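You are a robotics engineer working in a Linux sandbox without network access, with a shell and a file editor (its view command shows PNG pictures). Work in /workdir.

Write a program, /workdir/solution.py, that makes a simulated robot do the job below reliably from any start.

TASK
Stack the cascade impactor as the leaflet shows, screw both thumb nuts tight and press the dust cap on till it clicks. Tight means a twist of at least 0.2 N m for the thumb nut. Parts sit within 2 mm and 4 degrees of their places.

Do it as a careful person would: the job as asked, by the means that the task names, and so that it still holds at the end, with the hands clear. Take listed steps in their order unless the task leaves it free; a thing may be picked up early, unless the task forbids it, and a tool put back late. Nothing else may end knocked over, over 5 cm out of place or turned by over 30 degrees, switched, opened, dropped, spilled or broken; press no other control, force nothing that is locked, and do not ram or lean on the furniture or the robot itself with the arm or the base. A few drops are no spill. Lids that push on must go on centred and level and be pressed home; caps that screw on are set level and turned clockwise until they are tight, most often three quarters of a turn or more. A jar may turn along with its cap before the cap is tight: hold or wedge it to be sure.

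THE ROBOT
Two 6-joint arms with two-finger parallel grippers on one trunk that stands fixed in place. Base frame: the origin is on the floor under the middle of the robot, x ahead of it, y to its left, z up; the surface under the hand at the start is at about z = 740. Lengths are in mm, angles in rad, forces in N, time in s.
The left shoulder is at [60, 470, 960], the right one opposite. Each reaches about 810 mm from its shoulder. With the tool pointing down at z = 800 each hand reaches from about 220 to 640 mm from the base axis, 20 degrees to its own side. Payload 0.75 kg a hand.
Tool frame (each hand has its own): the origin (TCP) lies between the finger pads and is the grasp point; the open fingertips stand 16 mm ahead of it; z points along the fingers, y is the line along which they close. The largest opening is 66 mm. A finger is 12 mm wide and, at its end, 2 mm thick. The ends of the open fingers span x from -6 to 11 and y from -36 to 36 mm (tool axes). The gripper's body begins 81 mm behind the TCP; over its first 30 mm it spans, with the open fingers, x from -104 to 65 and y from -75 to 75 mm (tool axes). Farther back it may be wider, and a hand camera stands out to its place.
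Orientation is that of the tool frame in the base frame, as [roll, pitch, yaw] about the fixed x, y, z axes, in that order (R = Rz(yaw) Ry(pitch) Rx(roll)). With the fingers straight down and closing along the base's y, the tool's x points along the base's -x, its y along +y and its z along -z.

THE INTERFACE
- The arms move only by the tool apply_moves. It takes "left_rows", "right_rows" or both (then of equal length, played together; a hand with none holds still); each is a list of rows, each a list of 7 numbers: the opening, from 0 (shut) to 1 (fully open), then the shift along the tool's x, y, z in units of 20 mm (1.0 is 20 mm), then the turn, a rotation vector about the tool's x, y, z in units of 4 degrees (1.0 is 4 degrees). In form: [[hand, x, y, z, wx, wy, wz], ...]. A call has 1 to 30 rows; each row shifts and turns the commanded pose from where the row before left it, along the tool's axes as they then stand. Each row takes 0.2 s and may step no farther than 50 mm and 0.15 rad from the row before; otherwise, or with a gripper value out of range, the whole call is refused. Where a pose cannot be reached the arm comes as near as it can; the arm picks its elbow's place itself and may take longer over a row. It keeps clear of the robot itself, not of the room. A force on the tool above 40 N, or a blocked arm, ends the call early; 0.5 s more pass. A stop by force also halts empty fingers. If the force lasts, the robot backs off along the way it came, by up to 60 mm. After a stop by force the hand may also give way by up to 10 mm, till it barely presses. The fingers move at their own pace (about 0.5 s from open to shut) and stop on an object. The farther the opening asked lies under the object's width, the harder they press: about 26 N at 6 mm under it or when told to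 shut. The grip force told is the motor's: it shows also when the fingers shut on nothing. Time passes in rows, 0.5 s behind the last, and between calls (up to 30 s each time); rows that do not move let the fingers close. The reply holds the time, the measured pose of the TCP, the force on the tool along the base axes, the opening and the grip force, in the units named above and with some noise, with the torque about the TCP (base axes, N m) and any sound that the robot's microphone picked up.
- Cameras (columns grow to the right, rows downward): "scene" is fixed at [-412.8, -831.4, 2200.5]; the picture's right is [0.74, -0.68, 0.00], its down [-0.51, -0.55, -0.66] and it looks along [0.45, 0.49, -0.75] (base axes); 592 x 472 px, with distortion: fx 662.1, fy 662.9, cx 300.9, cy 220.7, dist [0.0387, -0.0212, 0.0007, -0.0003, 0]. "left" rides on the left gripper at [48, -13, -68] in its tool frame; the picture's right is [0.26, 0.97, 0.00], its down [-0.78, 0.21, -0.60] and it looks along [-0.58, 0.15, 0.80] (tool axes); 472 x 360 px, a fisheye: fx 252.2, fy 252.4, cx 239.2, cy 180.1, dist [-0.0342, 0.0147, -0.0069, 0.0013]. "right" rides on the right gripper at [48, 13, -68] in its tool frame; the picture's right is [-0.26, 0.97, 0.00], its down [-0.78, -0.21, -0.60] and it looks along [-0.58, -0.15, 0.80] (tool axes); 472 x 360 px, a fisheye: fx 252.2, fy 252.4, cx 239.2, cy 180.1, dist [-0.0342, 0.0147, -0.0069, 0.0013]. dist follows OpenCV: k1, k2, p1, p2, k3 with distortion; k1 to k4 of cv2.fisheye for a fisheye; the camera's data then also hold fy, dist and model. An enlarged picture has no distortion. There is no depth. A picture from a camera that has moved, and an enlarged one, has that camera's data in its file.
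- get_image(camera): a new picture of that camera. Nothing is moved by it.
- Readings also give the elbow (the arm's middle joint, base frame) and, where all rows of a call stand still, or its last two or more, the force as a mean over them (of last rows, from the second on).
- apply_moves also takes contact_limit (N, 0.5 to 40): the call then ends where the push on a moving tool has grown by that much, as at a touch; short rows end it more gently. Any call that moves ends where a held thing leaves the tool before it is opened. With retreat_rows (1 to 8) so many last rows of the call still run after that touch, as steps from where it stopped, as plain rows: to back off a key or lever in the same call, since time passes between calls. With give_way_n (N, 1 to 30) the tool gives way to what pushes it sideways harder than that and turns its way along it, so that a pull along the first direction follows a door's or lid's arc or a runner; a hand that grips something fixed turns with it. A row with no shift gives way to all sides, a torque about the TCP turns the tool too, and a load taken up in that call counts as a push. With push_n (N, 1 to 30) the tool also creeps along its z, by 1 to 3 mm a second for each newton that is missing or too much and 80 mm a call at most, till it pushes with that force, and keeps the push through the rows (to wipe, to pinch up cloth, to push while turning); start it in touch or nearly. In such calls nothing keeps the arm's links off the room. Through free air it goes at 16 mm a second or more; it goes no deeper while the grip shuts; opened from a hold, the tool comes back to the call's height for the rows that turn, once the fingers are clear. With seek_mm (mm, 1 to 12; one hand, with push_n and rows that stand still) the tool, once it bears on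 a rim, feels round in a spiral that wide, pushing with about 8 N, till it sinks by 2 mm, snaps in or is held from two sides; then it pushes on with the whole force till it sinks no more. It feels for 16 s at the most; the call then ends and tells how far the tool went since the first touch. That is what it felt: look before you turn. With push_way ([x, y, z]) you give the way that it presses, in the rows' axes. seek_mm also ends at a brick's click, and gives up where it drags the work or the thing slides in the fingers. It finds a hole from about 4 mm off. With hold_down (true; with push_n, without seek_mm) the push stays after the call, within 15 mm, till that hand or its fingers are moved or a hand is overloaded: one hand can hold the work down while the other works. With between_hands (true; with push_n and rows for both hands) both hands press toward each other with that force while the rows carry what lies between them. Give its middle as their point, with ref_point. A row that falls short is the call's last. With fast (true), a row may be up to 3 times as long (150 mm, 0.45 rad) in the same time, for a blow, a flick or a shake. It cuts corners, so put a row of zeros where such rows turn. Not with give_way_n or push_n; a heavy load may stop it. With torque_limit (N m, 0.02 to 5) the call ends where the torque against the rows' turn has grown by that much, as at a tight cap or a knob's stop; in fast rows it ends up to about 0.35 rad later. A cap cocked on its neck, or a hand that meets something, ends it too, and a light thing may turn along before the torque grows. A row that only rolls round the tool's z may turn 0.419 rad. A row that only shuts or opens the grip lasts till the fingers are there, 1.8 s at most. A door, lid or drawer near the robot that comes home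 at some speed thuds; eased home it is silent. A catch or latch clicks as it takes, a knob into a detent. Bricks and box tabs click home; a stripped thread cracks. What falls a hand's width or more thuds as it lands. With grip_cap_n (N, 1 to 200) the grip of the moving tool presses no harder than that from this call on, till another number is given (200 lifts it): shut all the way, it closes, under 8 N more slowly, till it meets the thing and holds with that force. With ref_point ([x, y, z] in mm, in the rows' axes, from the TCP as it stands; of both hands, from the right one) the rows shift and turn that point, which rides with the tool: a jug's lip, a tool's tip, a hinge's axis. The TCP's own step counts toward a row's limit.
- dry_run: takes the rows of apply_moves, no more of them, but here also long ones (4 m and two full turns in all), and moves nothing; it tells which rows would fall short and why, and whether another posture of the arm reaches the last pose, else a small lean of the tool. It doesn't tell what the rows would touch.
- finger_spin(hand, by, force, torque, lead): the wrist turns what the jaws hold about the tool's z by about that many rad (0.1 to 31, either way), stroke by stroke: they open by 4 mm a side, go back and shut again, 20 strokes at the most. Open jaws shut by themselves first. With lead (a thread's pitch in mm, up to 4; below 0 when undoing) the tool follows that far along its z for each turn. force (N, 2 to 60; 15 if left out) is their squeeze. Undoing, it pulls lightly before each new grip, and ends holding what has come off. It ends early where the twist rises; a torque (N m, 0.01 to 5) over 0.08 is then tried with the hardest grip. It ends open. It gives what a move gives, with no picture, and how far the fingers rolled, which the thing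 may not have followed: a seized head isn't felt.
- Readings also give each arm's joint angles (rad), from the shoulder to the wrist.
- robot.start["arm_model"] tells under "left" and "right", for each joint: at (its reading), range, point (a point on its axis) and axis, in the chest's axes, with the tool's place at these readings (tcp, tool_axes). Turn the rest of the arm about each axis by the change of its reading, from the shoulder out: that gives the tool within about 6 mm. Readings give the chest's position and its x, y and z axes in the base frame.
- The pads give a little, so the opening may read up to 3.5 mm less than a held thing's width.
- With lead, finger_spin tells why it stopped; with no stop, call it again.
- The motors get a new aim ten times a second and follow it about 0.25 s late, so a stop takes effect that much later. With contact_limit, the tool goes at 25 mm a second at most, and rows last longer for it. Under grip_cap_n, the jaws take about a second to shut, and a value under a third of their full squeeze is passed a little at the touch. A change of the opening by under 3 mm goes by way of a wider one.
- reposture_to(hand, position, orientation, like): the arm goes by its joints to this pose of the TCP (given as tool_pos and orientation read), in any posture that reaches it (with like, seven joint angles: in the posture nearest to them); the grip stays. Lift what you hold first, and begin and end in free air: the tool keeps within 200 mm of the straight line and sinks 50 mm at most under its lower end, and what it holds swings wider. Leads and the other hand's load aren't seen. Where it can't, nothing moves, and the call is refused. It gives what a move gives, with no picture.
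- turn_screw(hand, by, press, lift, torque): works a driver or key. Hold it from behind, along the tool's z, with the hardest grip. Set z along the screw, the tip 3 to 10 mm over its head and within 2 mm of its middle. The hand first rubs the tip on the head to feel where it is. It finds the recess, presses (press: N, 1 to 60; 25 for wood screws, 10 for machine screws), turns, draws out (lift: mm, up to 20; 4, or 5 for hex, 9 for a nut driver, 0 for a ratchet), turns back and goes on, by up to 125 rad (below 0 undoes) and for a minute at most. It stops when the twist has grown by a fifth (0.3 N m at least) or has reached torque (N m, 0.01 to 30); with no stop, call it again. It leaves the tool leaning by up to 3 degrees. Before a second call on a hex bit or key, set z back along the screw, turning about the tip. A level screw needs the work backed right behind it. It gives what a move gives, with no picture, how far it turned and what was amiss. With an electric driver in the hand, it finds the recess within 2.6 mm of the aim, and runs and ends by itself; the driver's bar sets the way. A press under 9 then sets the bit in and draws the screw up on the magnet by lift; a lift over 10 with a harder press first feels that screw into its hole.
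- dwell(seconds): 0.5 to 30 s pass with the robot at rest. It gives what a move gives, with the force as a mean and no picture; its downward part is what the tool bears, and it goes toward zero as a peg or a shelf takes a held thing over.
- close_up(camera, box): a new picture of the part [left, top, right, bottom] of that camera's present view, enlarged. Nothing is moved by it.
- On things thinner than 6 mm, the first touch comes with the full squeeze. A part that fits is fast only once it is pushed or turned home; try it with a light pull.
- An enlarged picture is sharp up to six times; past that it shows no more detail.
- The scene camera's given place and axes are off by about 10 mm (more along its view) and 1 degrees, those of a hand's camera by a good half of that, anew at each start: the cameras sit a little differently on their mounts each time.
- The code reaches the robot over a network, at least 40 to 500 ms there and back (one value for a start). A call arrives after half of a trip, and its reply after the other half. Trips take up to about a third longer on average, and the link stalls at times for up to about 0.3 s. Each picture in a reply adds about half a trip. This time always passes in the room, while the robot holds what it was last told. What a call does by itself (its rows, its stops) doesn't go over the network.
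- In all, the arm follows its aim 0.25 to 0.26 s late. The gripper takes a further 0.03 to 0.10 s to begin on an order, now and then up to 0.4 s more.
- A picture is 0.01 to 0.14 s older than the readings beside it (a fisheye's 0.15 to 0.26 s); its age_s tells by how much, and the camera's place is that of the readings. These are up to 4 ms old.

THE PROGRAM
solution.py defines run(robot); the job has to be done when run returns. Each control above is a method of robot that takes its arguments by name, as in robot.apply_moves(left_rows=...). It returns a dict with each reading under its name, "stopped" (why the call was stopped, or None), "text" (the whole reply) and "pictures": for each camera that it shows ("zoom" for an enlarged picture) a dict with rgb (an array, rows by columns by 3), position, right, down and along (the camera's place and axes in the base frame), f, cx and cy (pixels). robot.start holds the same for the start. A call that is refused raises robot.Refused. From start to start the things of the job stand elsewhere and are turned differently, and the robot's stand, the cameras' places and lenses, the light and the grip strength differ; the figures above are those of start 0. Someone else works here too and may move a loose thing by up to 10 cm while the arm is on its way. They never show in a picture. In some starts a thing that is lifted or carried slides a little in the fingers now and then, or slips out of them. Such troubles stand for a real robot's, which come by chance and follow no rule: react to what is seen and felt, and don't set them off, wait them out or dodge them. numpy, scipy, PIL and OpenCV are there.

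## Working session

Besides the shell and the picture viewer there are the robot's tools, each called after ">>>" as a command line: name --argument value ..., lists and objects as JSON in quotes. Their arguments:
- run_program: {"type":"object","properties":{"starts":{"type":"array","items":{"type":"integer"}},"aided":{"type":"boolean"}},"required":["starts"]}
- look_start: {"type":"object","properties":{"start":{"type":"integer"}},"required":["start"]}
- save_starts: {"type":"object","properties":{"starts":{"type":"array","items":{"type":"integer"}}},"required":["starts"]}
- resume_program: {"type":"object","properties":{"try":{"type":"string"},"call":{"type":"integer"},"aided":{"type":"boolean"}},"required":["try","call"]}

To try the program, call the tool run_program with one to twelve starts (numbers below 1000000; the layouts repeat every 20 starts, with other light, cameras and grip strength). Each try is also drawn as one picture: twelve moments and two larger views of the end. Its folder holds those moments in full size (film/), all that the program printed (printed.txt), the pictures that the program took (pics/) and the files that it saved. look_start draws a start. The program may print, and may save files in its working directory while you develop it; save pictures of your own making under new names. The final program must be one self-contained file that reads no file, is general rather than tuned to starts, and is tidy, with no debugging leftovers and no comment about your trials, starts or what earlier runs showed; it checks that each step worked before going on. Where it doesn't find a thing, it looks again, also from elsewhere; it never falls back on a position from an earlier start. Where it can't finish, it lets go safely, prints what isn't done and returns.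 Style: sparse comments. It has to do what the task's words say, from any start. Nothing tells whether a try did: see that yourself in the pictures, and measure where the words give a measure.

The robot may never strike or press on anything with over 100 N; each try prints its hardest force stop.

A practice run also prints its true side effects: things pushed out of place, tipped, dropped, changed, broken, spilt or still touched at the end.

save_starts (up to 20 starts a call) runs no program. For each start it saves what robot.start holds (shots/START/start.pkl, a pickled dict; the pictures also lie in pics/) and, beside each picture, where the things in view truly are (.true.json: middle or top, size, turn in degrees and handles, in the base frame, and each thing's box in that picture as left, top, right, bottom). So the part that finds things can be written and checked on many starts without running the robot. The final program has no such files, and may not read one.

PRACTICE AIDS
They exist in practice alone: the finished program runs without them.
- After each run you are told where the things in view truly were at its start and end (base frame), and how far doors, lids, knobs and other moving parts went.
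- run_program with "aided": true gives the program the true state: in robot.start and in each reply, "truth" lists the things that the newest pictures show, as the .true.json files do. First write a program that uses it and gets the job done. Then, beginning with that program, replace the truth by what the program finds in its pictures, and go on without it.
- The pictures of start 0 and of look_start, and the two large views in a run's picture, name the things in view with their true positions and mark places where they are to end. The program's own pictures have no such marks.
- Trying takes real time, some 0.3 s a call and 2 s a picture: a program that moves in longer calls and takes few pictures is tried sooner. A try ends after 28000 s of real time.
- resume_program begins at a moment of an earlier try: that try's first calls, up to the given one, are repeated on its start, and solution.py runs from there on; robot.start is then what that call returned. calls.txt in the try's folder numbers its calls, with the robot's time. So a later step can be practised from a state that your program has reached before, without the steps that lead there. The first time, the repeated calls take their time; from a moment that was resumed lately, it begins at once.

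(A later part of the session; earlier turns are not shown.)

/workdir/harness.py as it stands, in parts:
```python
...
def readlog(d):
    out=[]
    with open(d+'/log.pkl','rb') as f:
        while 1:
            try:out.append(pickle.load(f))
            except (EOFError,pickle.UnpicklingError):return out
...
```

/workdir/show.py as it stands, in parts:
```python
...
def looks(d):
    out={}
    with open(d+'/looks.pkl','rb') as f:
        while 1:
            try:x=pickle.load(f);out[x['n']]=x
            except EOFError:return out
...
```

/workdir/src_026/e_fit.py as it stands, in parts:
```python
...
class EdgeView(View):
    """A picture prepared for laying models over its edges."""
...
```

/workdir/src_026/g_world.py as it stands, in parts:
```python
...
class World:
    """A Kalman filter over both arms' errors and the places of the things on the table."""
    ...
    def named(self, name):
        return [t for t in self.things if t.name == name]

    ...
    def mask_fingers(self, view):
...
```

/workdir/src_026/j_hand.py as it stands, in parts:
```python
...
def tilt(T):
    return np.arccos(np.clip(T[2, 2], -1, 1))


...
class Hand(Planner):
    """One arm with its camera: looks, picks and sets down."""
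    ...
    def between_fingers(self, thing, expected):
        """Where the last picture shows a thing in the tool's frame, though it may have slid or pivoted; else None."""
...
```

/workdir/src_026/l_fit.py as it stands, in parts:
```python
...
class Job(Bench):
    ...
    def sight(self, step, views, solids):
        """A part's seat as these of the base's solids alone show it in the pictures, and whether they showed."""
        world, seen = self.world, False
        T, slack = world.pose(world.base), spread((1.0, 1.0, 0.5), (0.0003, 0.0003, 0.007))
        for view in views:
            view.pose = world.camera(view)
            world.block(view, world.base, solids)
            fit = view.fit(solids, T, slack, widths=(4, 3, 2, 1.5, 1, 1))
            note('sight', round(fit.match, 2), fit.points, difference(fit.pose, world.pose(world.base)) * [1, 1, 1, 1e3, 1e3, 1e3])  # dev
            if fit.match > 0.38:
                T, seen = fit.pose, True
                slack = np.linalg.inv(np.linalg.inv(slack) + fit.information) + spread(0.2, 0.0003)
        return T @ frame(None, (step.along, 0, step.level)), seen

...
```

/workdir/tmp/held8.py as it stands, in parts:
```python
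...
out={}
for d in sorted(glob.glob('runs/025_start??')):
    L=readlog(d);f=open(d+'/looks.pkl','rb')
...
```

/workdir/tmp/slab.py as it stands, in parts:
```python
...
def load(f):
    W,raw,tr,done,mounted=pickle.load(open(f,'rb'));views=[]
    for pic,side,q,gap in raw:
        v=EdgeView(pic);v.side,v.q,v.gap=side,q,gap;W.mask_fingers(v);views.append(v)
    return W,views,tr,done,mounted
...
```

```bash
cd /workdir; cat > tmp/bw2.py <<'EOF'
import sys;sys.path[:0]=['/workdir/src','/workdir']
from harness import *
import numpy as np
for d,a,b in (('025_start13',587,824),('025_start28',336,566),('025_start37',597,895),('026_start3010',677,952),('025_start13',367,579)):
    L=readlog('runs/'+d);o=[l.split() for l in open(f'runs/{d}/out.txt')];S=[]
    ns=[(int(w[0]),w[1]) for w in o if w[1] in('nut','wring','seat','==') and a<=int(w[0])<=b]+[(b,'end')]
    for n,tag in ns:
        tr=L[n]['r'].get('truth',[]);base=[t for t in tr if 'base' in t['name']]
        R=[t['centre'][:2] for t in tr if t['name'] in('jet stage','collection plate') and 815<t['centre'][2]<875]
        if base and R:S.append((tag,np.mean(R,0)-base[0]['centre'][:2],np.array(base[0]['centre'][:2])))
    u=S[-1][1]/np.linalg.norm(S[-1][1])
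    print(d,u.round(1),' '.join(('' if t=='nut' else t[0].upper())+f'{v@u:.1f}' for t,v,_ in S))
    print('   base',' '.join(f'{(p-S[0][2])@u:.0f}' for t,v,p in S))
EOF
python tmp/bw2.py
```

```text
025_start13 [ 0. -1.] =2.4 S2.4 2.4 2.8 2.8 2.0 2.2 2.2 2.4 2.4 2.4 2.4 2.8 2.2 2.4 2.6 2.8 2.2 2.2 W2.2 2.2 W2.2 E2.2
   base 0 0 0 0 0 1 1 1 1 1 1 1 1 2 2 2 2 3 3 3 3 3 3
025_start28 [-0.3 -1. ] =0.3 S0.3 0.3 -0.5 -0.5 0.5 0.5 0.5 0.5 0.5 1.7 1.7 1.7 1.7 1.7 1.8 1.8 1.8 1.9 2.0 2.0 2.0 W1.9 1.9 W2.1 E2.1
   base 0 0 0 -1 -1 -2 -2 -2 -2 -2 -2 -2 -2 -2 -2 -2 -2 -2 -2 -2 -2 -2 -2 -2 -2 -2
025_start37 [1. 0.] =0.0 S0.0 0.0 0.0 0.0 0.4 0.6 0.6 0.6 0.2 0.4 0.8 0.0 0.0 0.0 0.0 -0.2 0.0 0.0 0.0 0.8 1.8 1.8 1.8 2.2 2.0 1.6 1.2 W1.2 1.2 W1.2 E1.2
   base 0 0 0 0 0 -1 -1 -2 -2 -2 -2 -2 -2 -2 -2 -3 -3 -3 -3 -5 -5 -6 -6 -6 -6 -6 -6 -6 -6 -6 -6 -6
026_start3010 [1.  0.1] =-0.1 S-1.0 -1.0 -1.0 0.1 0.1 0.1 0.1 0.1 0.3 0.3 0.3 0.3 0.3 0.3 0.3 -0.3 0.5 0.5 -0.3 -0.3 -0.4 0.4 0.6 0.6 0.8 1.0 1.2 W1.6 1.6 W2.0 E2.0
   base 0 0 0 0 -1 -1 -1 -1 -1 -1 -1 -1 -1 -1 -1 -1 -1 -1 -1 -1 -1 -2 -3 -3 -3 -3 -3 -3 -3 -3 -3 -3
025_start13 [-0.7 -0.7] =0.4 S0.3 0.3 0.3 0.4 0.4 0.4 0.4 0.6 0.4 0.3 0.3 0.3 0.3 0.1 0.8 0.8 0.7 W0.7 0.7 W0.6 E0.6
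   base 0 0 0 0 0 0 0 0 0 0 0 0 0 0 0 -1 -1 -1 -1 -1 -1 -1
```

```bash
cd /workdir; cat > tmp/seat8.py <<'EOF'
# collects the looks after release
import sys,glob,pickle;sys.path[:0]=['/workdir/src','/workdir']
from harness import *
from show import looks
out=[]
for d in sorted(glob.glob('runs/024_start*')+glob.glob('runs/025_start??')+glob.glob('runs/026_start3*')):
    L=readlog(d);K=looks(d);ks=sorted(K)
    for l in open(d+'/out.txt'):
        w=l.split()
        if w[1]=='seat':
            n=int(w[0]);k=K[n];p=K[ks[ks.index(n)-1]]
            out.append((d[5:],n,p['load'],k['side'],k['gap'],k['mount'],k['pose'],L[n]['r']['pictures'][k['side']]))
pickle.dump(out,open('tmp/seats.pkl','wb'));print(len(out))
EOF
cat > tmp/seat9.py <<'EOF'
import sys,glob,pickle;sys.path[:0]=['/workdir/'+sys.argv[1],'/workdir']
import j_hand
from l_fit import *
M=[];j_hand.note=lambda *a,**k:M.append(a[1]);bad=[];ms=[]
for d,n,(name,grip),side,gap,mount,pose,pic in pickle.load(open('tmp/seats.pkl','rb')):
    v=EdgeView(pic);v.side,v.gap=side,gap;W=World();W.mount[side]=mount;W.mask_fingers(v)
    h=Hand.__new__(Hand);h.view,h.world=v,W;h.arm=type('A',(),dict(gap=0,pose=pose@inv(mount)))
    T=h.between_fingers(W.named(name)[0],grip);ms.append(max(M[-1]))
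    t=99 if T is None else tilt(pose@inv(mount)@T)
    if t>.02+.8/KINDS[name].radius:bad.append((d,n,name[:4],round(np.degrees(t),1).item(),M[-1]))
print(sys.argv[1],len(bad),np.percentile(ms,[1,10,50]),*bad,sep='\n')
EOF
export OMP_NUM_THREADS=1; python tmp/seat8.py; python tmp/seat9.py src_025 > tmp/o1 & python tmp/seat9.py src; wait; head -3 tmp/o1
```

```text
306
src
24
[0.47 0.52 0.61]
('024_start10', 81, 'coll', 11.0, [0.46, 0.53, 0.48])
('024_start10', 127, 'coll', 12.6, [0.26, 0.49, 0.42])
('024_start10', 240, 'red ', 13.3, [0.5, 0.49, 0.53])
('024_start14', 255, 'yell', 11.0, [0.52, 0.56, 0.59])
('024_start14', 297, 'coll', 10.9, [0.51, 0.55, 0.45])
('024_start18', 255, 'red ', 4.0, [0.44, 0.49, 0.48])
('024_start3', 119, 'blue', 7.4, [0.46, 0.55, 0.49])
('024_start3', 236, 'yell', 12.2, [0.46, 0.52, 0.57])
('024_start5', 82, 'coll', 10.6, [0.48, 0.52, 0.47])
('024_start5', 198, 'yell', 10.8, [0.55, 0.53, 0.59])
('024_start7', 135, 'coll', 11.3, [0.29, 0.54, 0.53])
('025_start13', 185, 'coll', 10.2, [0.47, 0.57, 0.47])
('025_start29', 210, 'coll', 13.3, [0.27, 0.49, 0.47])
('025_start32', 96, 'blue', 5.4, [0.47, 0.57, 0.47])
('025_start32', 121, 'coll', 4.5, [0.42, 0.63, 0.61])
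('025_start32', 181, 'coll', 12.2, [0.46, 0.54, 0.52])
('025_start37', 199, 'gree', 12.8, [0.51, 0.5, 0.57])
('026_start3004', 73, 'coll', 11.9, [0.48, 0.57, 0.49])
('026_start3004', 397, 'red ', 13.8, [0.45, 0.49, 0.54])
('026_start3010', 93, 'blue', 7.4, [0.47, 0.57, 0.4])
('026_start3010', 106, 'blue', 8.1, [0.48, 0.55, 0.49])
('026_start3010', 121, 'blue', 10.5, [0.47, 0.61, 0.48])
('026_start3010', 208, 'coll', 10.7, [0.28, 0.6, 0.52])
('026_start3010', 411, 'coll', 11.2, [0.24, 0.52, 0.48])
src_025
2
[0.47 0.51 0.61]
```

```bash
cd /workdir && ls && wc -l src/*.py && cat build.py && cat tmp/full.py
```

```text
__pycache__
build.py
dev.py
ed.py
harness.py
mont.py
pics
plt.py
res.py
runs
shots
show.py
sm.py
solution.py
src
src_024
src_025
src_026
start0
tmp
tr.py
    33 src/a_geom.py
    33 src/b_cam.py
    65 src/c_kin.py
   186 src/d_shapes.py
   151 src/e_fit.py
   114 src/f_colour.py
   373 src/g_world.py
   156 src/h_arm.py
   102 src/i_plan.py
   257 src/j_hand.py
   302 src/k_job.py
   360 src/l_fit.py
  2132 total
# build.py [dev]: joins src/*.py into one self-contained solution.py
import glob,re,sys,ast
head='''"""Stacks the cascade impactor, screws both thumb nuts tight and presses the dust cap home.

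The hand cameras find the parts by colour and refine them by laying edge models over the pictures. One Kalman
filter holds the parts' places together with the errors of both arms. Each step is checked by sight or touch;
after a setback the robot empties its hands, looks over the table again and repeats the step.
"""
import itertools
from collections import namedtuple
from contextlib import suppress

import cv2
import numpy as np
from scipy.spatial.transform import Rotation
'''
titles=dict(a='Geometry',b='Cameras',c='Kinematics',d='Shapes',e='Edge fitting',f='Colours',g='The world',h='Arm control',i='Collision checks',j='Hands',k='Fetching parts',l='Assembly')
out=head
for f in sorted(glob.glob('/workdir/src/?_*.py')):
    lines=[l for l in open(f).read().split('\n') if not l.rstrip().endswith('# dev') and not re.match(r'(from|import) ',l)]
    out+=f"\n\n# {titles[f.split('/')[-1][0]]}\n\n"+'\n'.join(lines).strip('\n')+'\n'
tree=ast.parse(out);open('/workdir/tmp/built.py','w').write(out)
import builtins,collections
used=collections.Counter(n.id for n in ast.walk(tree) if isinstance(n,ast.Name) and isinstance(n.ctx,ast.Load))
attrs=collections.Counter(n.attr for n in ast.walk(tree) if isinstance(n,ast.Attribute) and isinstance(n.ctx,ast.Load))
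defs={n.name for n in ast.walk(tree) if isinstance(n,(ast.FunctionDef,ast.ClassDef))}
stores={n.id for n in ast.walk(tree) if isinstance(n,ast.Name) and isinstance(n.ctx,ast.Store)}|{n.attr for n in ast.walk(tree) if isinstance(n,ast.Attribute) and isinstance(n.ctx,ast.Store)}
print('unused:',sorted(n for n in defs|stores if not used[n] and not attrs[n] and n not in('_','run','__init__')))
g={};exec(compile(out,'solution','exec'),g)
import dis,types
def walk(c):
    for i in dis.get_instructions(c):
        if i.opname=='LOAD_GLOBAL' and i.argval not in g and not hasattr(builtins,i.argval):print('UNDEFINED',c.co_name,i.argval)
    loads={i.argval for i in dis.get_instructions(c) if 'LOAD' in i.opname and isinstance(i.argval,str)}|{x for i in dis.get_instructions(c) if 'FAST' in i.opname and isinstance(i.argval,tuple) for x in i.argval}
    for v in c.co_varnames:
        if v not in loads and v not in c.co_cellvars and v[0] not in '_.' and v not in('self','eye','P','D','reach'):print('unused local',c.co_name,v)
    for k in c.co_consts:
        if isinstance(k,types.CodeType):walk(k)
walk(compile(out,'solution','exec'))
print(out.count('\n'),'lines; long:',[i+1 for i,l in enumerate(out.split('\n')) if len(l)>130])
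if 'install' in sys.argv:open('/workdir/solution.py','w').write(out)
import sys,os,traceback;sys.path[:0]=['/workdir/src','/workdir']
from harness import *
import l_fit
from l_fit import *
class Faulty(Logged):
    fuse=fake=job=None
    def apply_moves(s,**kw):
        (key,rows),=kw.items();arm=s.job.hands[key[0]=='r'].arm;call=Logged.__getattr__(s,'apply_moves')
        if arm.load and s.fuse is not None:
            if s.fuse<len(rows):
                k,s.fuse,old=s.fuse,None,rows[0][0]
                rows=[list(r) for r in rows[:k+3]]
                for r in rows[k:]:r[0]=min(1,(arm.load.kind.width+5)/66)
                call(**{key:rows});r=dict(call(**{key:[[old]+[0.]*6]*2}));r['stopped']='injected drop'
                note('DROP',arm.load.name,arm.pose[:3,3]);return r
            s.fuse-=len(rows)
        r=call(**kw)
        if s.job.mounted and s.fake is not None:
            s.fake-=1
            if s.fake<0:s.fake=None;raise Setback('injected setback')
        return r
def watch(robot,job):
    ex=World.examine
    def examine(s,views,thing,point):
        save((job,views,thing,point),'ex');t0=time.process_time();ok=ex(s,views,thing,point)
        c=apply(s.pose(thing)@thing.lie,(0,0,KINDS[thing.name].height/2))
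        tr=min([t for t in robot.last.get('truth',[]) if t['name'].split()[-1]==thing.name.split()[-1]],key=lambda t:np.linalg.norm(c-t['centre']),default=None)
        note('TRUE',tr and (tr['name'],tr['tilt'],tr['centre'],tr['foot_top_z'][0]-740),'thought',ok,round(np.degrees(thing.tip)),c,round(float(thing.floor),1),'views',len(views),'cpu',round(time.process_time()-t0))
        return ok
    World.examine=examine
def drops(robot,job,g):
    job.prepare();W=job.world
    def trial(step,again):
        put=job.fetch(step);hand,arm=put.hand,put.hand.arm
        if not again:return job.put_aside(hand)
        T=arm.pose;cloud=hand.cloud(arm.gap,arm.load,arm.grip)
        for k in range(200):
            o=W.on_table()[g.integers(len(W.on_table()))]
            p=W.pose(o)[:3,3]+np.r_[g.normal(size=2)*30,g.uniform(50,130 if step.level<150 else 210)]
            G=frame(rot(g.normal(size=3)*.2)@T[:3,:3],p)
            if np.linalg.norm((p-T[:3,3])[:2])<120+k and 290<p[0]<600 and abs(p[1])<400 and hand.rate([G,G],cloud,least=15)[0]<3:break
        else:G=T
        hand.travel(G);robot.fuse=0
        with suppress(Setback):arm.glide(nudge(arm.pose,np.r_[g.normal(size=2)*4,5,0,0,0]))
        hand.goal=None;job.recover()
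    for k in [11,13,*g.choice([0,1,2,3,4,6,8],2,replace=False),g.choice([9,10])]:
        job.done=int(k)
        for again in (1,1,0):
            note('TRIAL',STEPS[k].name,again,robot.last.get('time_s'))
            if not job.persist(trial,STEPS[k],again):break
    job.withdraw()
def troubled(robot,job,g):
    close=Hand.close_on;count={}
    def close_on(s,thing,T):
        close(s,thing,T);n=count[job.done]=count.get(job.done,0)+1
        robot.fuse=int(g.integers(5,75)) if n<3 and g.random()<(.35 if job.done>7 else .08) else None
        robot.fake=int(g.integers(0,60 if 'nut' in thing.name else 10 if 'cap' in thing.name else 3)) if n<3 and g.random()<(.3 if job.done>9 else .05) else None
    Hand.close_on=close_on
    if job.persist(job.prepare):job.work()
    print('done',job.done)
def run(robot):
    k=int(os.getcwd().split('start')[-1])
    if not 2000<=k<4000:return l_fit.run(Logged(robot))
    robot=Faulty(robot);job=robot.job=Job(robot);watch(robot,job);l_fit.TRIES=3 if k<3000 else 6
    (drops if k<3000 else troubled)(robot,job,np.random.default_rng(k))
```

```bash
cd /workdir && cat src/a_*.py src/b_*.py src/c_*.py
```

```text
import numpy as np
from scipy.spatial.transform import Rotation

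UP = np.array([0.0, 0.0, 1.0])


def rot(v):
    return Rotation.from_rotvec(v).as_matrix()


def rotvec(R):
    return Rotation.from_matrix(R).as_rotvec()


def unit(v):
    v = np.asarray(v, float)
    return v / np.maximum(np.linalg.norm(v, axis=-1, keepdims=True), 1e-12)


def frame(R=None, p=(0, 0, 0)):
    T = np.eye(4)
    if R is not None:
        T[:3, :3] = R
    T[:3, 3] = p
    return T


def inv(T):
    return frame(T[:3, :3].T, -T[:3, :3].T @ T[:3, 3])


def apply(T, P):
    return np.asarray(P, float) @ T[:3, :3].T + T[:3, 3]
from a_geom import *
import cv2


class View:
    """A picture with its fisheye lens; points are in the camera's frame (x right, y down, z ahead)."""

    def __init__(self, pic):
        self.rgb = np.ascontiguousarray(pic['rgb'], np.uint8)
        self.h, self.w = self.rgb.shape[:2]
        self.f = np.array([pic['f'], pic['fy']], float)
        self.c = np.array([pic['cx'], pic['cy']], float)
        self.dist = np.array(pic['dist'], float)
        self.pose = frame(np.c_[pic['right'], pic['down'], pic['along']], pic['position'])

    def stretch(self, angle):
        k, s = self.dist, angle * angle
        return 1 + s * (k[0] + s * (k[1] + s * (k[2] + s * k[3])))

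    def project(self, P):
        r = np.maximum(np.hypot(P[..., 0], P[..., 1]), 1e-9)
        angle = np.minimum(np.arctan2(r, P[..., 2]), 1.6)
        return P[..., :2] * (angle * self.stretch(angle) / r)[..., None] * self.f + self.c

    def ray(self, uv):
        m = (uv - self.c) / self.f
        angle = r = max(np.linalg.norm(m), 1e-9)
        for _ in range(6):
            angle = r / self.stretch(angle)
        return np.r_[m / r * np.sin(angle), np.cos(angle)]

    def pixel(self, P):
        return self.project(apply(inv(self.pose), P))
from a_geom import *

UPPER_ARM, FOREARM, HAND_LENGTH = np.array([59.5, 0.0, 300.0]), 300.0, 199.8
Q_LOW = np.array([-3.05, -1.81, 0.035, -3.05, -1.83, -3.05])
Q_HIGH = np.array([3.05, 1.22, 3.10, 3.05, 2.19, 3.05])
SHOULDER = {'left': np.array([60.0, 470.0, 960.0]), 'right': np.array([60.0, -470.0, 960.0])}


def rot_y(a):
    c, s = np.cos(a), np.sin(a)
    return np.array([[c, 0, s], [0, 1, 0], [-s, 0, c]])


def rot_z(a):
    c, s = np.cos(a), np.sin(a)
    return np.array([[c, -s, 0], [s, c, 0], [0, 0, 1]])


def leaning(heading, lean):
    """Tool axes with the fingers pointing `lean` off straight down, toward `heading`."""
    return rot_z(heading) @ rot_y(np.pi - lean)


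def forward(side, q):
    R = rot_z(q[0]) @ rot_y(q[1])
    elbow = SHOULDER[side] + R @ UPPER_ARM
    R = R @ rot_y(q[2])
    wrist = elbow + FOREARM * R[:, 2]
    R = R @ rot_z(q[3]) @ rot_y(q[4]) @ rot_z(q[5])
    return frame(R, wrist + HAND_LENGTH * R[:, 2])


def elbow_of(side, q):
    return SHOULDER[side] + rot_z(q[0]) @ rot_y(q[1]) @ UPPER_ARM


def inverse(side, T, near=None, margin=0.0):
    """Joint angles for a tool pose (nearest to `near` if given), or None if out of reach."""
    w = T[:3, 3] - HAND_LENGTH * T[:3, 2] - SHOULDER[side]
    d, upper = np.linalg.norm(w), np.linalg.norm(UPPER_ARM)
    if not 120 < d < upper + FOREARM - 0.5 - 100 * margin:
        return None
    line = np.arctan2(np.hypot(w[0], w[1]), w[2])
    q0 = np.arctan2(w[1], w[0])
    q1 = line - np.arccos((upper**2 + d**2 - FOREARM**2) / (2 * upper * d)) - np.arctan2(UPPER_ARM[0], UPPER_ARM[2])
    pitch = line + np.arccos((FOREARM**2 + d**2 - upper**2) / (2 * FOREARM * d))
    M = (rot_z(q0) @ rot_y(pitch)).T @ T[:3, :3]
    q = np.array([q0, q1, pitch - q1, np.arctan2(M[1, 2], M[0, 2]),
                  np.arccos(np.clip(M[2, 2], -1, 1)), np.arctan2(M[2, 1], -M[2, 0])])
    options = [q]
    if near is not None:
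        options.append(q * [1, 1, 1, 1, -1, 1] - np.pi * np.sign(q) * [0, 0, 0, 1, 0, 1])
        options = [min(options, key=lambda o: np.abs(o - near).sum())]
    q = options[0]
    return q if np.all(q > Q_LOW + margin) and np.all(q < Q_HIGH - margin) else None


def joint_axes(side, q):
    """Each joint's axis and a point on it."""
    R = rot_z(q[0]) @ rot_y(q[1] + q[2])
    elbow = elbow_of(side, q)
    wrist = elbow + FOREARM * R[:, 2]
    W = R @ rot_z(q[3]) @ rot_y(q[4])
    return (np.array([UP, R[:, 1], R[:, 1], R[:, 2], W[:, 1], W[:, 2]]),
            np.array([SHOULDER[side], SHOULDER[side], elbow, wrist, wrist, wrist]))
```

```bash
cd /workdir && cat src/d_*.py src/e_*.py src/f_*.py
```

```text
from b_cam import *

SIGHT_STEPS = 0.6 * 1.3 ** np.arange(20)


def circle(x, y, z, r, weight=1.0):
    a = np.linspace(0, 2 * np.pi, int(16 + 2.6 * r), endpoint=False)
    c, s, o = np.cos(a), np.sin(a), np.ones_like(a)
    return np.c_[x + r * c, y + r * s, z * o, -s, c, 0 * o, weight * o]


def segment(a, b, weight=1.0, spacing=2.5):
    a, b = np.array(a, float), np.array(b, float)
    n = int(max(2, np.linalg.norm(b - a) / spacing))
    t = (np.arange(n)[:, None] + 0.5) / n
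    return np.c_[a + t * (b - a), np.tile(unit(b - a), (n, 1)), np.full(n, weight)]


def beyond(*excess):
    """Signed distance from a box, given by how far a point lies beyond each pair of its faces."""
    excess = np.array(excess)
    return np.linalg.norm(np.maximum(excess, 0), axis=0) + np.minimum(excess.max(0), 0)


def distance(solids, P):
    return np.min([s.distance(P) for s in solids], 0)


class Turned:
    """A solid of revolution: its profile (r, z) and the circles (r, z, weight) that show on it."""

    def __init__(self, profile, circles, at=(0, 0)):
        self.profile, self.at = np.array(profile, float), np.array(at, float)
        self.fixed = np.vstack([circle(*at, z, r, w) for r, z, w in circles])
        size = (self.profile.max(0) * 10).astype(int) + 5
        self.section = np.zeros(size[::-1], np.uint8)
        cv2.fillPoly(self.section, [np.round(self.profile * 10).astype(np.int32) + [0, 2]], 1)
        self.section = cv2.erode(self.section, np.ones((3, 3), np.uint8)).astype(bool)

    def edges(self, eye):
        out = [self.fixed]
        d = eye[:2] - self.at
        for (r0, z0), (r1, z1) in zip(self.profile, self.profile[1:]):
            if r0 == r1 and z1 - z0 > 2.5 and np.linalg.norm(d) > r0 + 1:
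                for s in (-1, 1):
                    a = np.arctan2(d[1], d[0]) + s * np.arccos(r0 / np.linalg.norm(d))
                    x, y = self.at + r0 * np.array([np.cos(a), np.sin(a)])
                    out.append(segment((x, y, z0), (x, y, z1), spacing=max(1.0, (z1 - z0) / 30)))
        return np.vstack(out)

    def hides(self, P, D, reach):
        Q = P[:, :2] - self.at
        nearest = -(Q * D[:, :2]).sum(1) / np.maximum((D[:, :2] ** 2).sum(1), 1e-6)
        t = np.c_[np.tile(SIGHT_STEPS, (len(P), 1)), np.maximum(nearest, 0.6)]
        t = np.minimum(t, reach[:, None])
        r = np.hypot(Q[:, :1] + t * D[:, :1], Q[:, 1:] + t * D[:, 1:2])
        rows = np.clip(np.round((P[:, 2:] + t * D[:, 2:]) * 10).astype(int) + 2, 0, len(self.section) - 1)
        return self.section[rows, np.minimum(np.round(r * 10).astype(int), self.section.shape[1] - 1)].any(1)

    def distance(self, P):
        r = np.linalg.norm(P[..., :2] - self.at, axis=-1)
        return np.min([beyond(r - max(r0, r1), np.abs(P[..., 2] - (z0 + z1) / 2) - (z1 - z0) / 2)
                       for (r0, z0), (r1, z1) in zip(self.profile, self.profile[1:]) if z1 > z0], 0)


class Slab:
    """A flat bar on z = 0 with holes (x, r) along its middle."""

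    def __init__(self, length, width, height, holes=()):
        self.half, self.height, self.holes = np.array([length, width]) / 2, height, holes
        corners = [self.half * s for s in ((1, 1), (-1, 1), (-1, -1), (1, -1))]
        out = []
        for a, b in zip(corners, corners[1:] + corners[:1]):
            out += [segment((*a, height), (*b, height)), segment((*a, 0), (*b, 0), 0.4),
                    segment((*a, 0), (*a, height), 0.7)]
        out += [circle(x, 0, height, r, 0.6) for x, r in holes]
        self.fixed = np.vstack(out)

    def edges(self, eye):
        return self.fixed

    def hides(self, P, D, reach):
        X = P[:, None] + np.minimum(SIGHT_STEPS, reach[:, None])[..., None] * D[:, None]
        inside = np.all(np.abs(X[..., :2]) < self.half - 0.1, -1) & (X[..., 2] > 0.1) & (X[..., 2] < self.height - 0.1)
        for x, r in self.holes:
            inside &= np.hypot(X[..., 0] - x, X[..., 1]) > r + 0.1
        return inside.any(1)

    def distance(self, P):
        x, y, z = np.moveaxis(np.abs(P - [0, 0, self.height / 2]), -1, 0)
        return beyond(x - self.half[0], y - self.half[1], z - self.height / 2)


class Placed:
    """Solids set at a pose within a larger assembly."""

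    def __init__(self, solids, pose):
        self.solids, self.pose, self.back = solids, pose, inv(pose)
        self.fixed = np.vstack([apply(pose, s.fixed[:, :3]) for s in solids])

    def edges(self, eye):
        E = np.vstack([s.edges(apply(self.back, eye)) for s in self.solids])
        return np.c_[apply(self.pose, E[:, :3]), E[:, 3:6] @ self.pose[:3, :3].T, E[:, 6]]

    def hides(self, P, D, reach):
        return np.any([s.hides(apply(self.back, P), D @ self.pose[:3, :3], reach) for s in self.solids], 0)

    def distance(self, P):
        return distance(self.solids, apply(self.back, P))


FINGERTIP = 15.6
# Sections of a finger: distance from the tip, x from and to, y from and to (beyond half the gap).
FINGER = np.array([[0, -1.2, 8.6, 0, 2], [14, -6.2, 11.5, 1.4, 8.2], [28, -11.2, 14.4, 2.8, 14.3],
                   [45, -17.2, 18, 4.5, 21.8], [52, -20.5, 21, 5, 25], [58, -24, 26, 5.3, 27],
                   [68, -29, 29.5, 6.3, 28.5], [76, -27, 27, 7, 29], [90, -21, 21, 7, 29]])


class Fingers:
    """Both fingers in the tool's frame."""

    def __init__(self, gap):
        self.half = max(gap, 0) / 2

    def corner(self, section, x, y, side):
        row = FINGER[section]
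        return row[1 + x], side * (self.half + row[3 + y]), FINGERTIP - row[0]

    def sections(self, side):
        return np.array([[self.corner(k, x, y, side) for x in (0, 1) for y in (0, 1)] for k in range(len(FINGER))])

    def edges(self, eye):
        lines = (((0, 1, 0), (0, 0, 0)), ((0, 0, 0), (3, 0, 0)), ((0, 1, 1), (2, 1, 1)))
        return np.vstack([segment(self.corner(*a, side), self.corner(*b, side), spacing=1.0)
                          for side in (-1, 1) for a, b in lines])

    def hides(self, P, D, reach):
        return np.zeros(len(P), bool)


class SolidFingers(Fingers):
    def hides(self, P, D, reach):
        t = np.maximum(reach[:, None] - np.arange(15, 125, 3.0), 0)
        X = P[:, None] + t[..., None] * D[:, None]
        s, y = FINGERTIP - X[..., 2], np.abs(X[..., 1]) - self.half
        x0, x1, y0, y1 = (np.interp(s, FINGER[:, 0], FINGER[:, k]) for k in range(1, 5))
        return ((s > -1) & (X[..., 0] > x0 - 1) & (X[..., 0] < x1 + 1) & (y > y0 - 0.3) & (y < y1 + 1)).any(1)


def unhidden(solids, P, eye):
    reach = np.linalg.norm(eye - P, axis=1)
    D = (eye - P) / reach[:, None]
    return ~np.any([s.hides(P, D, reach) for s in solids], 0)


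def ring(h, marks=()):
    return [Turned([*UNDERSIDE, (24.5, SPIGOT), (25, SPIGOT + 0.5), (25, h - 0.5),
                    (24.5, h), (22.2, h), (21, h - 1.2), (21, h - 5.5), (0, h - 5.5)],
                   [(24.9, h - 0.4, 1), (24.9, SPIGOT + 0.4, 0.7), (22.2, h, 0.5), (21, h - 1.2, 0.5),
                    (21, h - 5.5, 0.3), (19.6, 0, 0.7), *[(r, h - 5.5, 1) for r in marks], *UNDER_CIRCLES])]


SPIGOT, CUP_TOP, TUBE_TOP = 5.0, 40.0, 201.0
UNDERSIDE = [(0, 0), (19.5, 0), (20.5, 1), (20.5, SPIGOT)]
UNDER_CIRCLES = [(17, 0, 1.5), (20.6, SPIGOT - 0.1, 0.3)]
ROD_OFFSET, ROD_SHOULDER, ROD_TOP = 48.0, 169.0, 189.0
RODS = [Turned([(0, 14), (6.5, 14), (6.5, ROD_SHOULDER), (3.9, ROD_SHOULDER), (3.9, ROD_TOP - 1), (3, ROD_TOP),
                (0, ROD_TOP)], [(6.5, 14, 1), (6.5, ROD_SHOULDER, 1), (3.3, ROD_TOP, 1)], (s * ROD_OFFSET, 0))
        for s in (-1, 1)]
SLAB = Slab(139.8, 89.8, 13.6)
SHAPES = {
    'filter': ring(16, [18]),
    'plate': ring(16, [13.5]),
    'stage': ring(19),
    'cone': [Turned([*UNDERSIDE, (25, SPIGOT), (25, 14.2), (19, 17.5), (13, 20.7), (7, 24), (7, 54), (6, 55), (0, 55)],
                    [(25, SPIGOT, 0.7), (25, 14.2, 1), (6.7, 54.3, 1), *UNDER_CIRCLES])],
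    'nut': [Turned([(4.3, 0), (7.9, 0), (7.9, 5.8), (13.4, 5.8), (13.4, 14.2), (12.6, 15), (4.3, 15)],
                   [(12.8, 14.96, 1), (4.3, 15, 1.5), (13.4, 6.1, 0.7), (8, 5.7, 0.5), (7.9, 0, 1), (4.8, 0, 2.5)])],
    'cap': [Turned([(0, 11), (7.2, 11), (7.2, 0), (10, 0), (10, 13.8), (8.8, 15), (0, 15)],
                   [(7.1, 10.9, 1), (7.4, 0, 1), (10, 0, 1), (9.8, 14.2, 0.7), (9.2, 15.1, 0.4)])],
    'yoke': [Slab(124, 26, 9, [(-ROD_OFFSET, 5.5), (0, 8.7), (ROD_OFFSET, 5.5)])],
    'base': [SLAB,
             Turned([(0, 13), (25, 13), (25, CUP_TOP - 0.5), (24.5, CUP_TOP), (22.2, CUP_TOP), (21, CUP_TOP - 1.2),
                     (21, CUP_TOP - 5.5), (0, CUP_TOP - 5.5)],
                    [(25, 14, 1), (24.9, CUP_TOP - 0.4, 1), (21.3, CUP_TOP - 1, 0.3)]), *RODS],
}
from d_shapes import *
from collections import namedtuple

Fit = namedtuple('Fit', 'pose information slope match shown points')


def sample(image, uv):
    uv = np.asarray(uv, np.float32)
    flat = uv.reshape(-1, uv.shape[-2], 2)
    out = cv2.remap(image, flat[..., 0], flat[..., 1], cv2.INTER_LINEAR, borderMode=cv2.BORDER_REPLICATE)
    return out.reshape(uv.shape[:-1] + image.shape[2:])


def nudge(T, d):
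    return frame(rot(d[3:]) @ T[:3, :3], T[:3, 3] + d[:3])


def difference(A, B):
    return np.r_[A[:3, 3] - B[:3, 3], rotvec(A[:3, :3] @ B[:3, :3].T)]


def spread(shift, turn):
    return np.diag(np.square(np.r_[np.broadcast_to(shift, 3), np.broadcast_to(turn, 3)]))


class EdgeView(View):
    """A picture prepared for laying models over its edges."""

    def __init__(self, pic):
        super().__init__(pic)
        self.smooth = cv2.GaussianBlur(self.rgb.astype(np.float32), (0, 0), 0.7)
        tone = np.log(self.smooth + 25)
        gx, gy = cv2.Sobel(tone, -1, 1, 0) / 8, cv2.Sobel(tone, -1, 0, 1) / 8
        power = (gx * gx + gy * gy).sum(-1)
        self.grain = np.dstack([(gx * gx - gy * gy).sum(-1), 2 * (gx * gy).sum(-1)]) / (power + 0.004)[..., None]
        self.inside = np.zeros((self.h, self.w), np.uint8)
        self.inside[3:-3, 3:-3] = 1
        v, u = np.mgrid[:self.h, :self.w]
        self.inside[np.hypot(u - self.c[0], v - self.c[1]) > 0.98 * self.f[0]] = 0
        self.grain *= self.inside[..., None]
        self.blockers = []

    def shows(self, uv):
        k = np.round(uv).astype(int)
        return self.inside[np.clip(k[..., 1], 0, self.h - 1), np.clip(k[..., 0], 0, self.w - 1)] > 0

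    def model_edges(self, solids, T):
        """The edge points of a model that this picture can show, and their share of all that face it."""
        eye = apply(inv(T), self.pose[:3, 3])
        E = np.vstack([s.edges(eye) for s in solids])
        E = E[unhidden(solids, E[:, :3], eye)]
        whole = max(E[:, 6].sum(), 1)
        P = apply(inv(self.pose) @ T, E[:, :3])
        E = E[self.shows(self.project(P)) & (P[:, 2] > 10)]
        for others, B in self.blockers:
            to_blocker = inv(self.pose @ B) @ T
            E = E[unhidden(others, apply(to_blocker, E[:, :3]), apply(to_blocker, eye))]
        return E, E[:, 6].sum() / whole

    def trace(self, E, T):
        """Pixels and unit normals of model edges."""
        M = inv(self.pose) @ T
        uv = self.project(apply(M, E[:, :3]))
        along = self.project(apply(M, E[:, :3] + 0.2 * E[:, 3:6])) - uv
        return uv, unit(along[:, ::-1] * [1, -1])

    def overlays(self, solids, T, reach, scales=(1.0,)):
        """For each scale, how well the model meets the picture's edges at every shift of up to `reach` pixels."""
        E = self.model_edges(solids, T)[0]
        E = E[::len(E) // 150 + 1]
        uv, n = self.trace(E, T)
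        origin = self.pixel(T[:3, 3])
        wanted = (np.c_[n[:, 0] ** 2 - n[:, 1] ** 2, 2 * n[:, 0] * n[:, 1]] * E[:, 6:]).astype(np.float32)
        pad = 2 * reach + 1
        grain = cv2.copyMakeBorder(self.grain, pad, pad, pad, pad, cv2.BORDER_CONSTANT)
        windows = np.lib.stride_tricks.sliding_window_view(grain, (pad, pad), (0, 1))
        for scale in scales:
            k = np.round(origin + (uv - origin) * scale).astype(int) + pad - reach
            k = np.clip(k, 0, [self.w + pad, self.h + pad])
            yield np.einsum('ncvu,nc->vu', windows[k[:, 1], k[:, 0]], wanted) / float(E[:, 6].sum() + 5)

    def search(self, solids, T, reach, scales=(1.0,)):
        """Slides the model over the picture; gives the best score and the pose moved there."""
        scores = np.array(list(self.overlays(solids, T, reach, scales)))
        k, v, u = np.unravel_index(scores.argmax(), scores.shape)
        far = np.linalg.norm(T[:3, 3] - self.pose[:3, 3]) / scales[k]
        sight = self.ray(self.pixel(T[:3, 3]) + [u - reach, v - reach])
        return scores.max(), frame(T[:3, :3], apply(self.pose, sight * far))

    def nearest_edges(self, uv, n, width):
        steps = np.arange(-int(5 * width) - 3, int(5 * width) + 4) * 0.5
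        line = sample(self.smooth, uv[:, None] + steps[:, None] * n[:, None])
        rise = line[:, 2:] - line[:, :-2]
        level = line[:, 2:-2] + 25
        a, b, c = (np.linalg.norm(r / level, axis=-1) for r in (rise[:, :-2], rise[:, 1:-1], rise[:, 2:]))
        place = steps[2:-2] + 0.25 * (a - c) / np.minimum(a - 2 * b + c, -1e-6)
        strength = np.where((b >= a) & (b > c), b * b / (b * b + 0.004), 0)
        pick = np.arange(len(uv)), (strength * np.sqrt(b) * np.exp(-0.5 * (steps[2:-2] / width) ** 2)).argmax(1)
        offset = np.clip(place[pick], steps[0], steps[-1])
        g = unit(sample(self.grain, uv + offset[:, None] * n))
        aligned = g[:, 0] * (n[:, 0] ** 2 - n[:, 1] ** 2) + g[:, 1] * 2 * n[:, 0] * n[:, 1]
        return offset, strength[pick] * np.clip(2 * aligned - 0.8, 0, 1)

    def fit(self, solids, T, slack, prior=None, widths=(2.5, 1.5, 1, 1)):
        """Refines a pose on the edges; slack is the covariance of the prior pose (base axes)."""
        prior = T if prior is None else prior
        pull = np.linalg.inv(slack)
        for k, width in enumerate(widths):
            if k % 2 == 0:
                E, shown = self.model_edges(solids, T)
            if len(E) < 15:
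                return Fit(T, np.zeros((6, 6)), np.zeros(6), 0.0, 0.0, 0)
            uv, n = self.trace(E, T)
            offset, strength = self.nearest_edges(uv, n, width)
            arm = E[:, :3] @ T[:3, :3].T
            G = np.stack([((self.pixel(arm + T[:3, 3] + 0.1 * e) - uv) * n).sum(1) * 10 for e in np.eye(3)], 1)
            J = np.c_[G, np.cross(arm, G)]
            miss = offset
            for _ in range(4):
                w = E[:, 6] * strength / (1 + (miss / (0.6 * width)) ** 2) ** 2
                H = (J * w[:, None]).T @ J
                step = np.linalg.solve(H + pull, J.T @ (w * offset) + pull @ difference(prior, T))
                miss = offset - J @ step
            T = nudge(T, step)
        met = E[:, 6] * np.minimum(2 * strength, 1) * np.exp(-0.5 * (miss / width) ** 2)
        return Fit(T, H, J.T @ (w * miss), met.sum() / E[:, 6].sum(), shown, len(E))


def search_jointly(views, solids, turns, point, span):
    """For each of these orientations, the place near a point that suits all pictures best; best first."""
    places = point + np.mgrid[-15:16, -15:16, -15:16].reshape(3, -1).T * span / 15
    shifts = [np.round(view.pixel(places) - view.pixel(point)).astype(int) for view in views]
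    found = []
    for R in turns:
        total = 0
        for view, shift in zip(views, shifts):
            reach = int(np.abs(shift).max())
            scores = cv2.GaussianBlur(next(view.overlays(solids, frame(R, point), reach)), (0, 0), 0.7 + span / 20)
            total = total + scores[shift[:, 1] + reach, shift[:, 0] + reach]
        found.append((total.max(), frame(R, places[total.argmax()])))
    return [T for _, T in sorted(found, key=lambda f: -f[0])]


def fit_jointly(views, solids, T):
    """Refines a pose on several pictures at once; gives the mean match and the pose."""
    for width in (4, 3, 2, 1.5, 1.5, 1):
        fits = [view.fit(solids, T, spread(0.6 * width, 0.012 * width**2), widths=(width, width)) for view in views]
        weights = [np.linalg.solve(np.eye(6) + f.information @ spread(0.5, 0.01), f.information) for f in fits]
        pull = sum(w @ difference(f.pose, T) for w, f in zip(weights, fits))
        T = nudge(T, np.linalg.solve(sum(weights) + 0.01 * np.eye(6), pull))
    return sum(f.match * f.shown for f in fits) / sum(f.shown + 0.05 for f in fits), T
from e_fit import *
from c_kin import *

TABLE = 740.0
LEAFLET_HALF_WIDTH, LEAFLET_HEIGHT, LEAFLET_LEAN = 210.0, 296.0, np.radians(15)
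CELL = 2.0
GRID_X, GRID_Y = np.arange(150, 780, CELL), np.arange(-640, 640, CELL)
GRID = np.stack(np.meshgrid(GRID_X, GRID_Y, indexing='ij'), -1)
# Hue range (degrees) and saturation range in log colour ratios, balanced on the mat.
HUES = {'mat': (185, 255, 0.09, 0.25), 'green': (202, 240, 0.25, 9), 'teal': (160, 200, 0.2, 9),
        'blue': (100, 155, 0.25, 9), 'purple': (40, 90, 0.2, 9), 'red': (340, 380, 0.28, 9),
        'orange': (300, 335, 0.4, 9), 'yellow': (255, 300, 0.23, 9), 'beige': (272, 320, 0.09, 0.23)}


class Plan:
    """A picture laid flat on the table, with each cell sorted by colour."""

    def __init__(self, view, height=12.0):
        uv = view.pixel(np.dstack([GRID, np.full(GRID.shape[:2], TABLE + height)]))
        eye = view.pose[:3, 3]
        self.seen = view.shows(uv) & (sample(view.uncovered, uv) > 0)
        self.seen &= np.linalg.norm(GRID - eye[:2], axis=-1) < 1.5 * (eye[2] - TABLE)
        tone = np.log(sample(view.smooth, uv) + 6)
        tint, light = tone[..., ::2] - tone[..., 1:2], tone.max(-1)
        mat_tint, mat_light = np.array([-0.17, -0.12]), 5.0
        for width in (0.11, 0.06, 0.04):
            like = self.seen & (np.linalg.norm(tint - mat_tint, axis=-1) < width)
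            if like.sum() > 200:
                mat_tint, mat_light = np.median(tint[like], 0), np.median(light[like])
        tint = tint - mat_tint - [0.125, 0.105]
        hue, vivid = np.degrees(np.arctan2(tint[..., 1], tint[..., 0])), np.linalg.norm(tint, axis=-1)
        self.colour = {name: self.seen & ((hue - a) % 360 < b - a) & (vivid > low) & (vivid <= high)
                       for name, (a, b, low, high) in HUES.items()}
        dark = light < mat_light - 0.7
        self.colour['black'] = self.seen & dark & (vivid < 0.2)
        self.colour['grey'] = self.seen & ~dark & (vivid < 0.09)

    def spots(self, zones):
        """Places where every zone (colours, inner and outer radius, share wanted) is met, best first."""
        masks = [np.any([self.colour[c] for c in zone[0].split()], 0) for zone in zones]
        reach = int(zones[0][2] / CELL) * 2 + 1
        score = 1.0 * (cv2.blur(masks[0] * 1.0, (reach, reach)) > 0.1)
        for mask, (_, inner, outer, share) in zip(masks, zones):
            k = np.arange(60)
            radii = np.sqrt(np.linspace(inner**2, outer**2, len(k))) / CELL
            i, j = np.nonzero(score)
            probes = (np.clip(i[:, None] + np.round(radii * np.cos(2.4 * k)).astype(int), 0, len(GRID_X) - 1),
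                      np.clip(j[:, None] + np.round(radii * np.sin(2.4 * k)).astype(int), 0, len(GRID_Y) - 1))
            seen = self.seen[probes].mean(1)
            found = mask[probes].mean(1) / (seen + 0.05)
            score[i, j] *= np.where((found > share) & (seen > 0.55), found, 0)
        score = cv2.GaussianBlur(score, (0, 0), 1.5)
        out = []
        while score.max() > 0.005 and len(out) < 6:
            out.append(GRID[np.unravel_index(score.argmax(), score.shape)])
            score[np.linalg.norm(GRID - out[-1], axis=-1) < 30] = 0
        return out

    def bars(self):
        """Middles and directions of long teal patches."""
        count, labels = cv2.connectedComponents(self.colour['teal'].astype(np.uint8))
        out = []
        for k in np.flatnonzero(np.bincount(labels.ravel(), minlength=count) * CELL**2 > 1500):
            if k:
                middle, size, angle = cv2.minAreaRect(GRID[labels == k].astype(np.float32))
                if 105 < max(size) < 150 and min(size) < 45:
                    out.append((np.array(middle), np.radians(angle + 90 * (size[1] > size[0]))))
        return out


def bare_patches(plans, template, yaws):
    """Poses at which a template fits the parts of the mat that all pictures show hidden, best first."""
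    mat = sum(p.colour['mat'] * 1.0 for p in plans) / np.clip(sum(p.seen * 1.0 for p in plans), 1, 3)
    mat = np.minimum(mat, 1).astype(np.float32)
    x, y = np.mgrid[-65:66, -145:146] * CELL
    kernels = [template(x * np.cos(yaw) + y * np.sin(yaw), y * np.cos(yaw) - x * np.sin(yaw)) for yaw in yaws]
    scores = np.array([cv2.filter2D(mat, -1, k.astype(np.float32), borderType=cv2.BORDER_CONSTANT) for k in kernels])
    while True:
        k, i, j = np.unravel_index(scores.argmax(), scores.shape)
        yield frame(rot_z(yaws[k]), (*GRID[i, j], TABLE))
        scores[:, np.linalg.norm(GRID - GRID[i, j], axis=-1) < 60] = -np.inf


def leaflet_template(x, y):
    under = (x > 0) & (x < 80) & (np.abs(y) < LEAFLET_HALF_WIDTH)
    around = (x > -25) & (x < 80) & (np.abs(y) < LEAFLET_HALF_WIDTH + 70)
    return around - 2.0 * under


def slab_template(x, y):
    outside = beyond(np.abs(x) - SLAB.half[0], np.abs(y) - SLAB.half[1])
    return (outside < 14) - 1.7 * (outside < 0)


Kind = namedtuple('Kind', 'solids count zones radius height width tip_height')


def stage(colour):
    return Kind(SHAPES['stage'], 1, [(colour, 0, 14, 0.6), (colour, 16, 23, 0.6), ('mat', 34, 42, 0.35)], 25, 19, 50, 6.5)


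KINDS = {
    'red stage': stage('red'), 'blue stage': stage('blue'), 'yellow stage': stage('yellow'),
    'filter holder': Kind(SHAPES['filter'], 1, [('purple', 19, 25, 0.5), ('mat', 34, 42, 0.35)], 25, 16, 50, 5.5),
    'green stage': stage('green'),
    'yoke bar': Kind(SHAPES['yoke'], 1, [('teal', 0, 13, 0.5)], 63, 9, 26, 2.0),
    'dust cap': Kind(SHAPES['cap'], 1, [('orange', 0, 8, 0.6), ('mat', 20, 27, 0.45)], 10, 15, 20, 4.0),
    'base': Kind(SHAPES['base'], 1, None, 84, ROD_TOP, 0, 0),
    'inlet cone': Kind(SHAPES['cone'], 1, [('black', 0, 23, 0.6), ('mat', 34, 42, 0.35)], 25, 55, 50, 5.0),
    'collection plate': Kind(SHAPES['plate'], 4, [('beige', 0, 10, 0.5), ('grey black', 16, 24, 0.3),
                                                  ('mat', 34, 42, 0.35)], 25, 16, 50, 5.5),
    'thumb nut': Kind(SHAPES['nut'], 2, [('yellow beige', 6, 12, 0.5), ('mat', 21, 28, 0.5)], 13.5, 15, 27, 5.0),
}
LANDMARKS = ('red stage', 'blue stage', 'yellow stage', 'green stage', 'filter holder', 'yoke bar')
```

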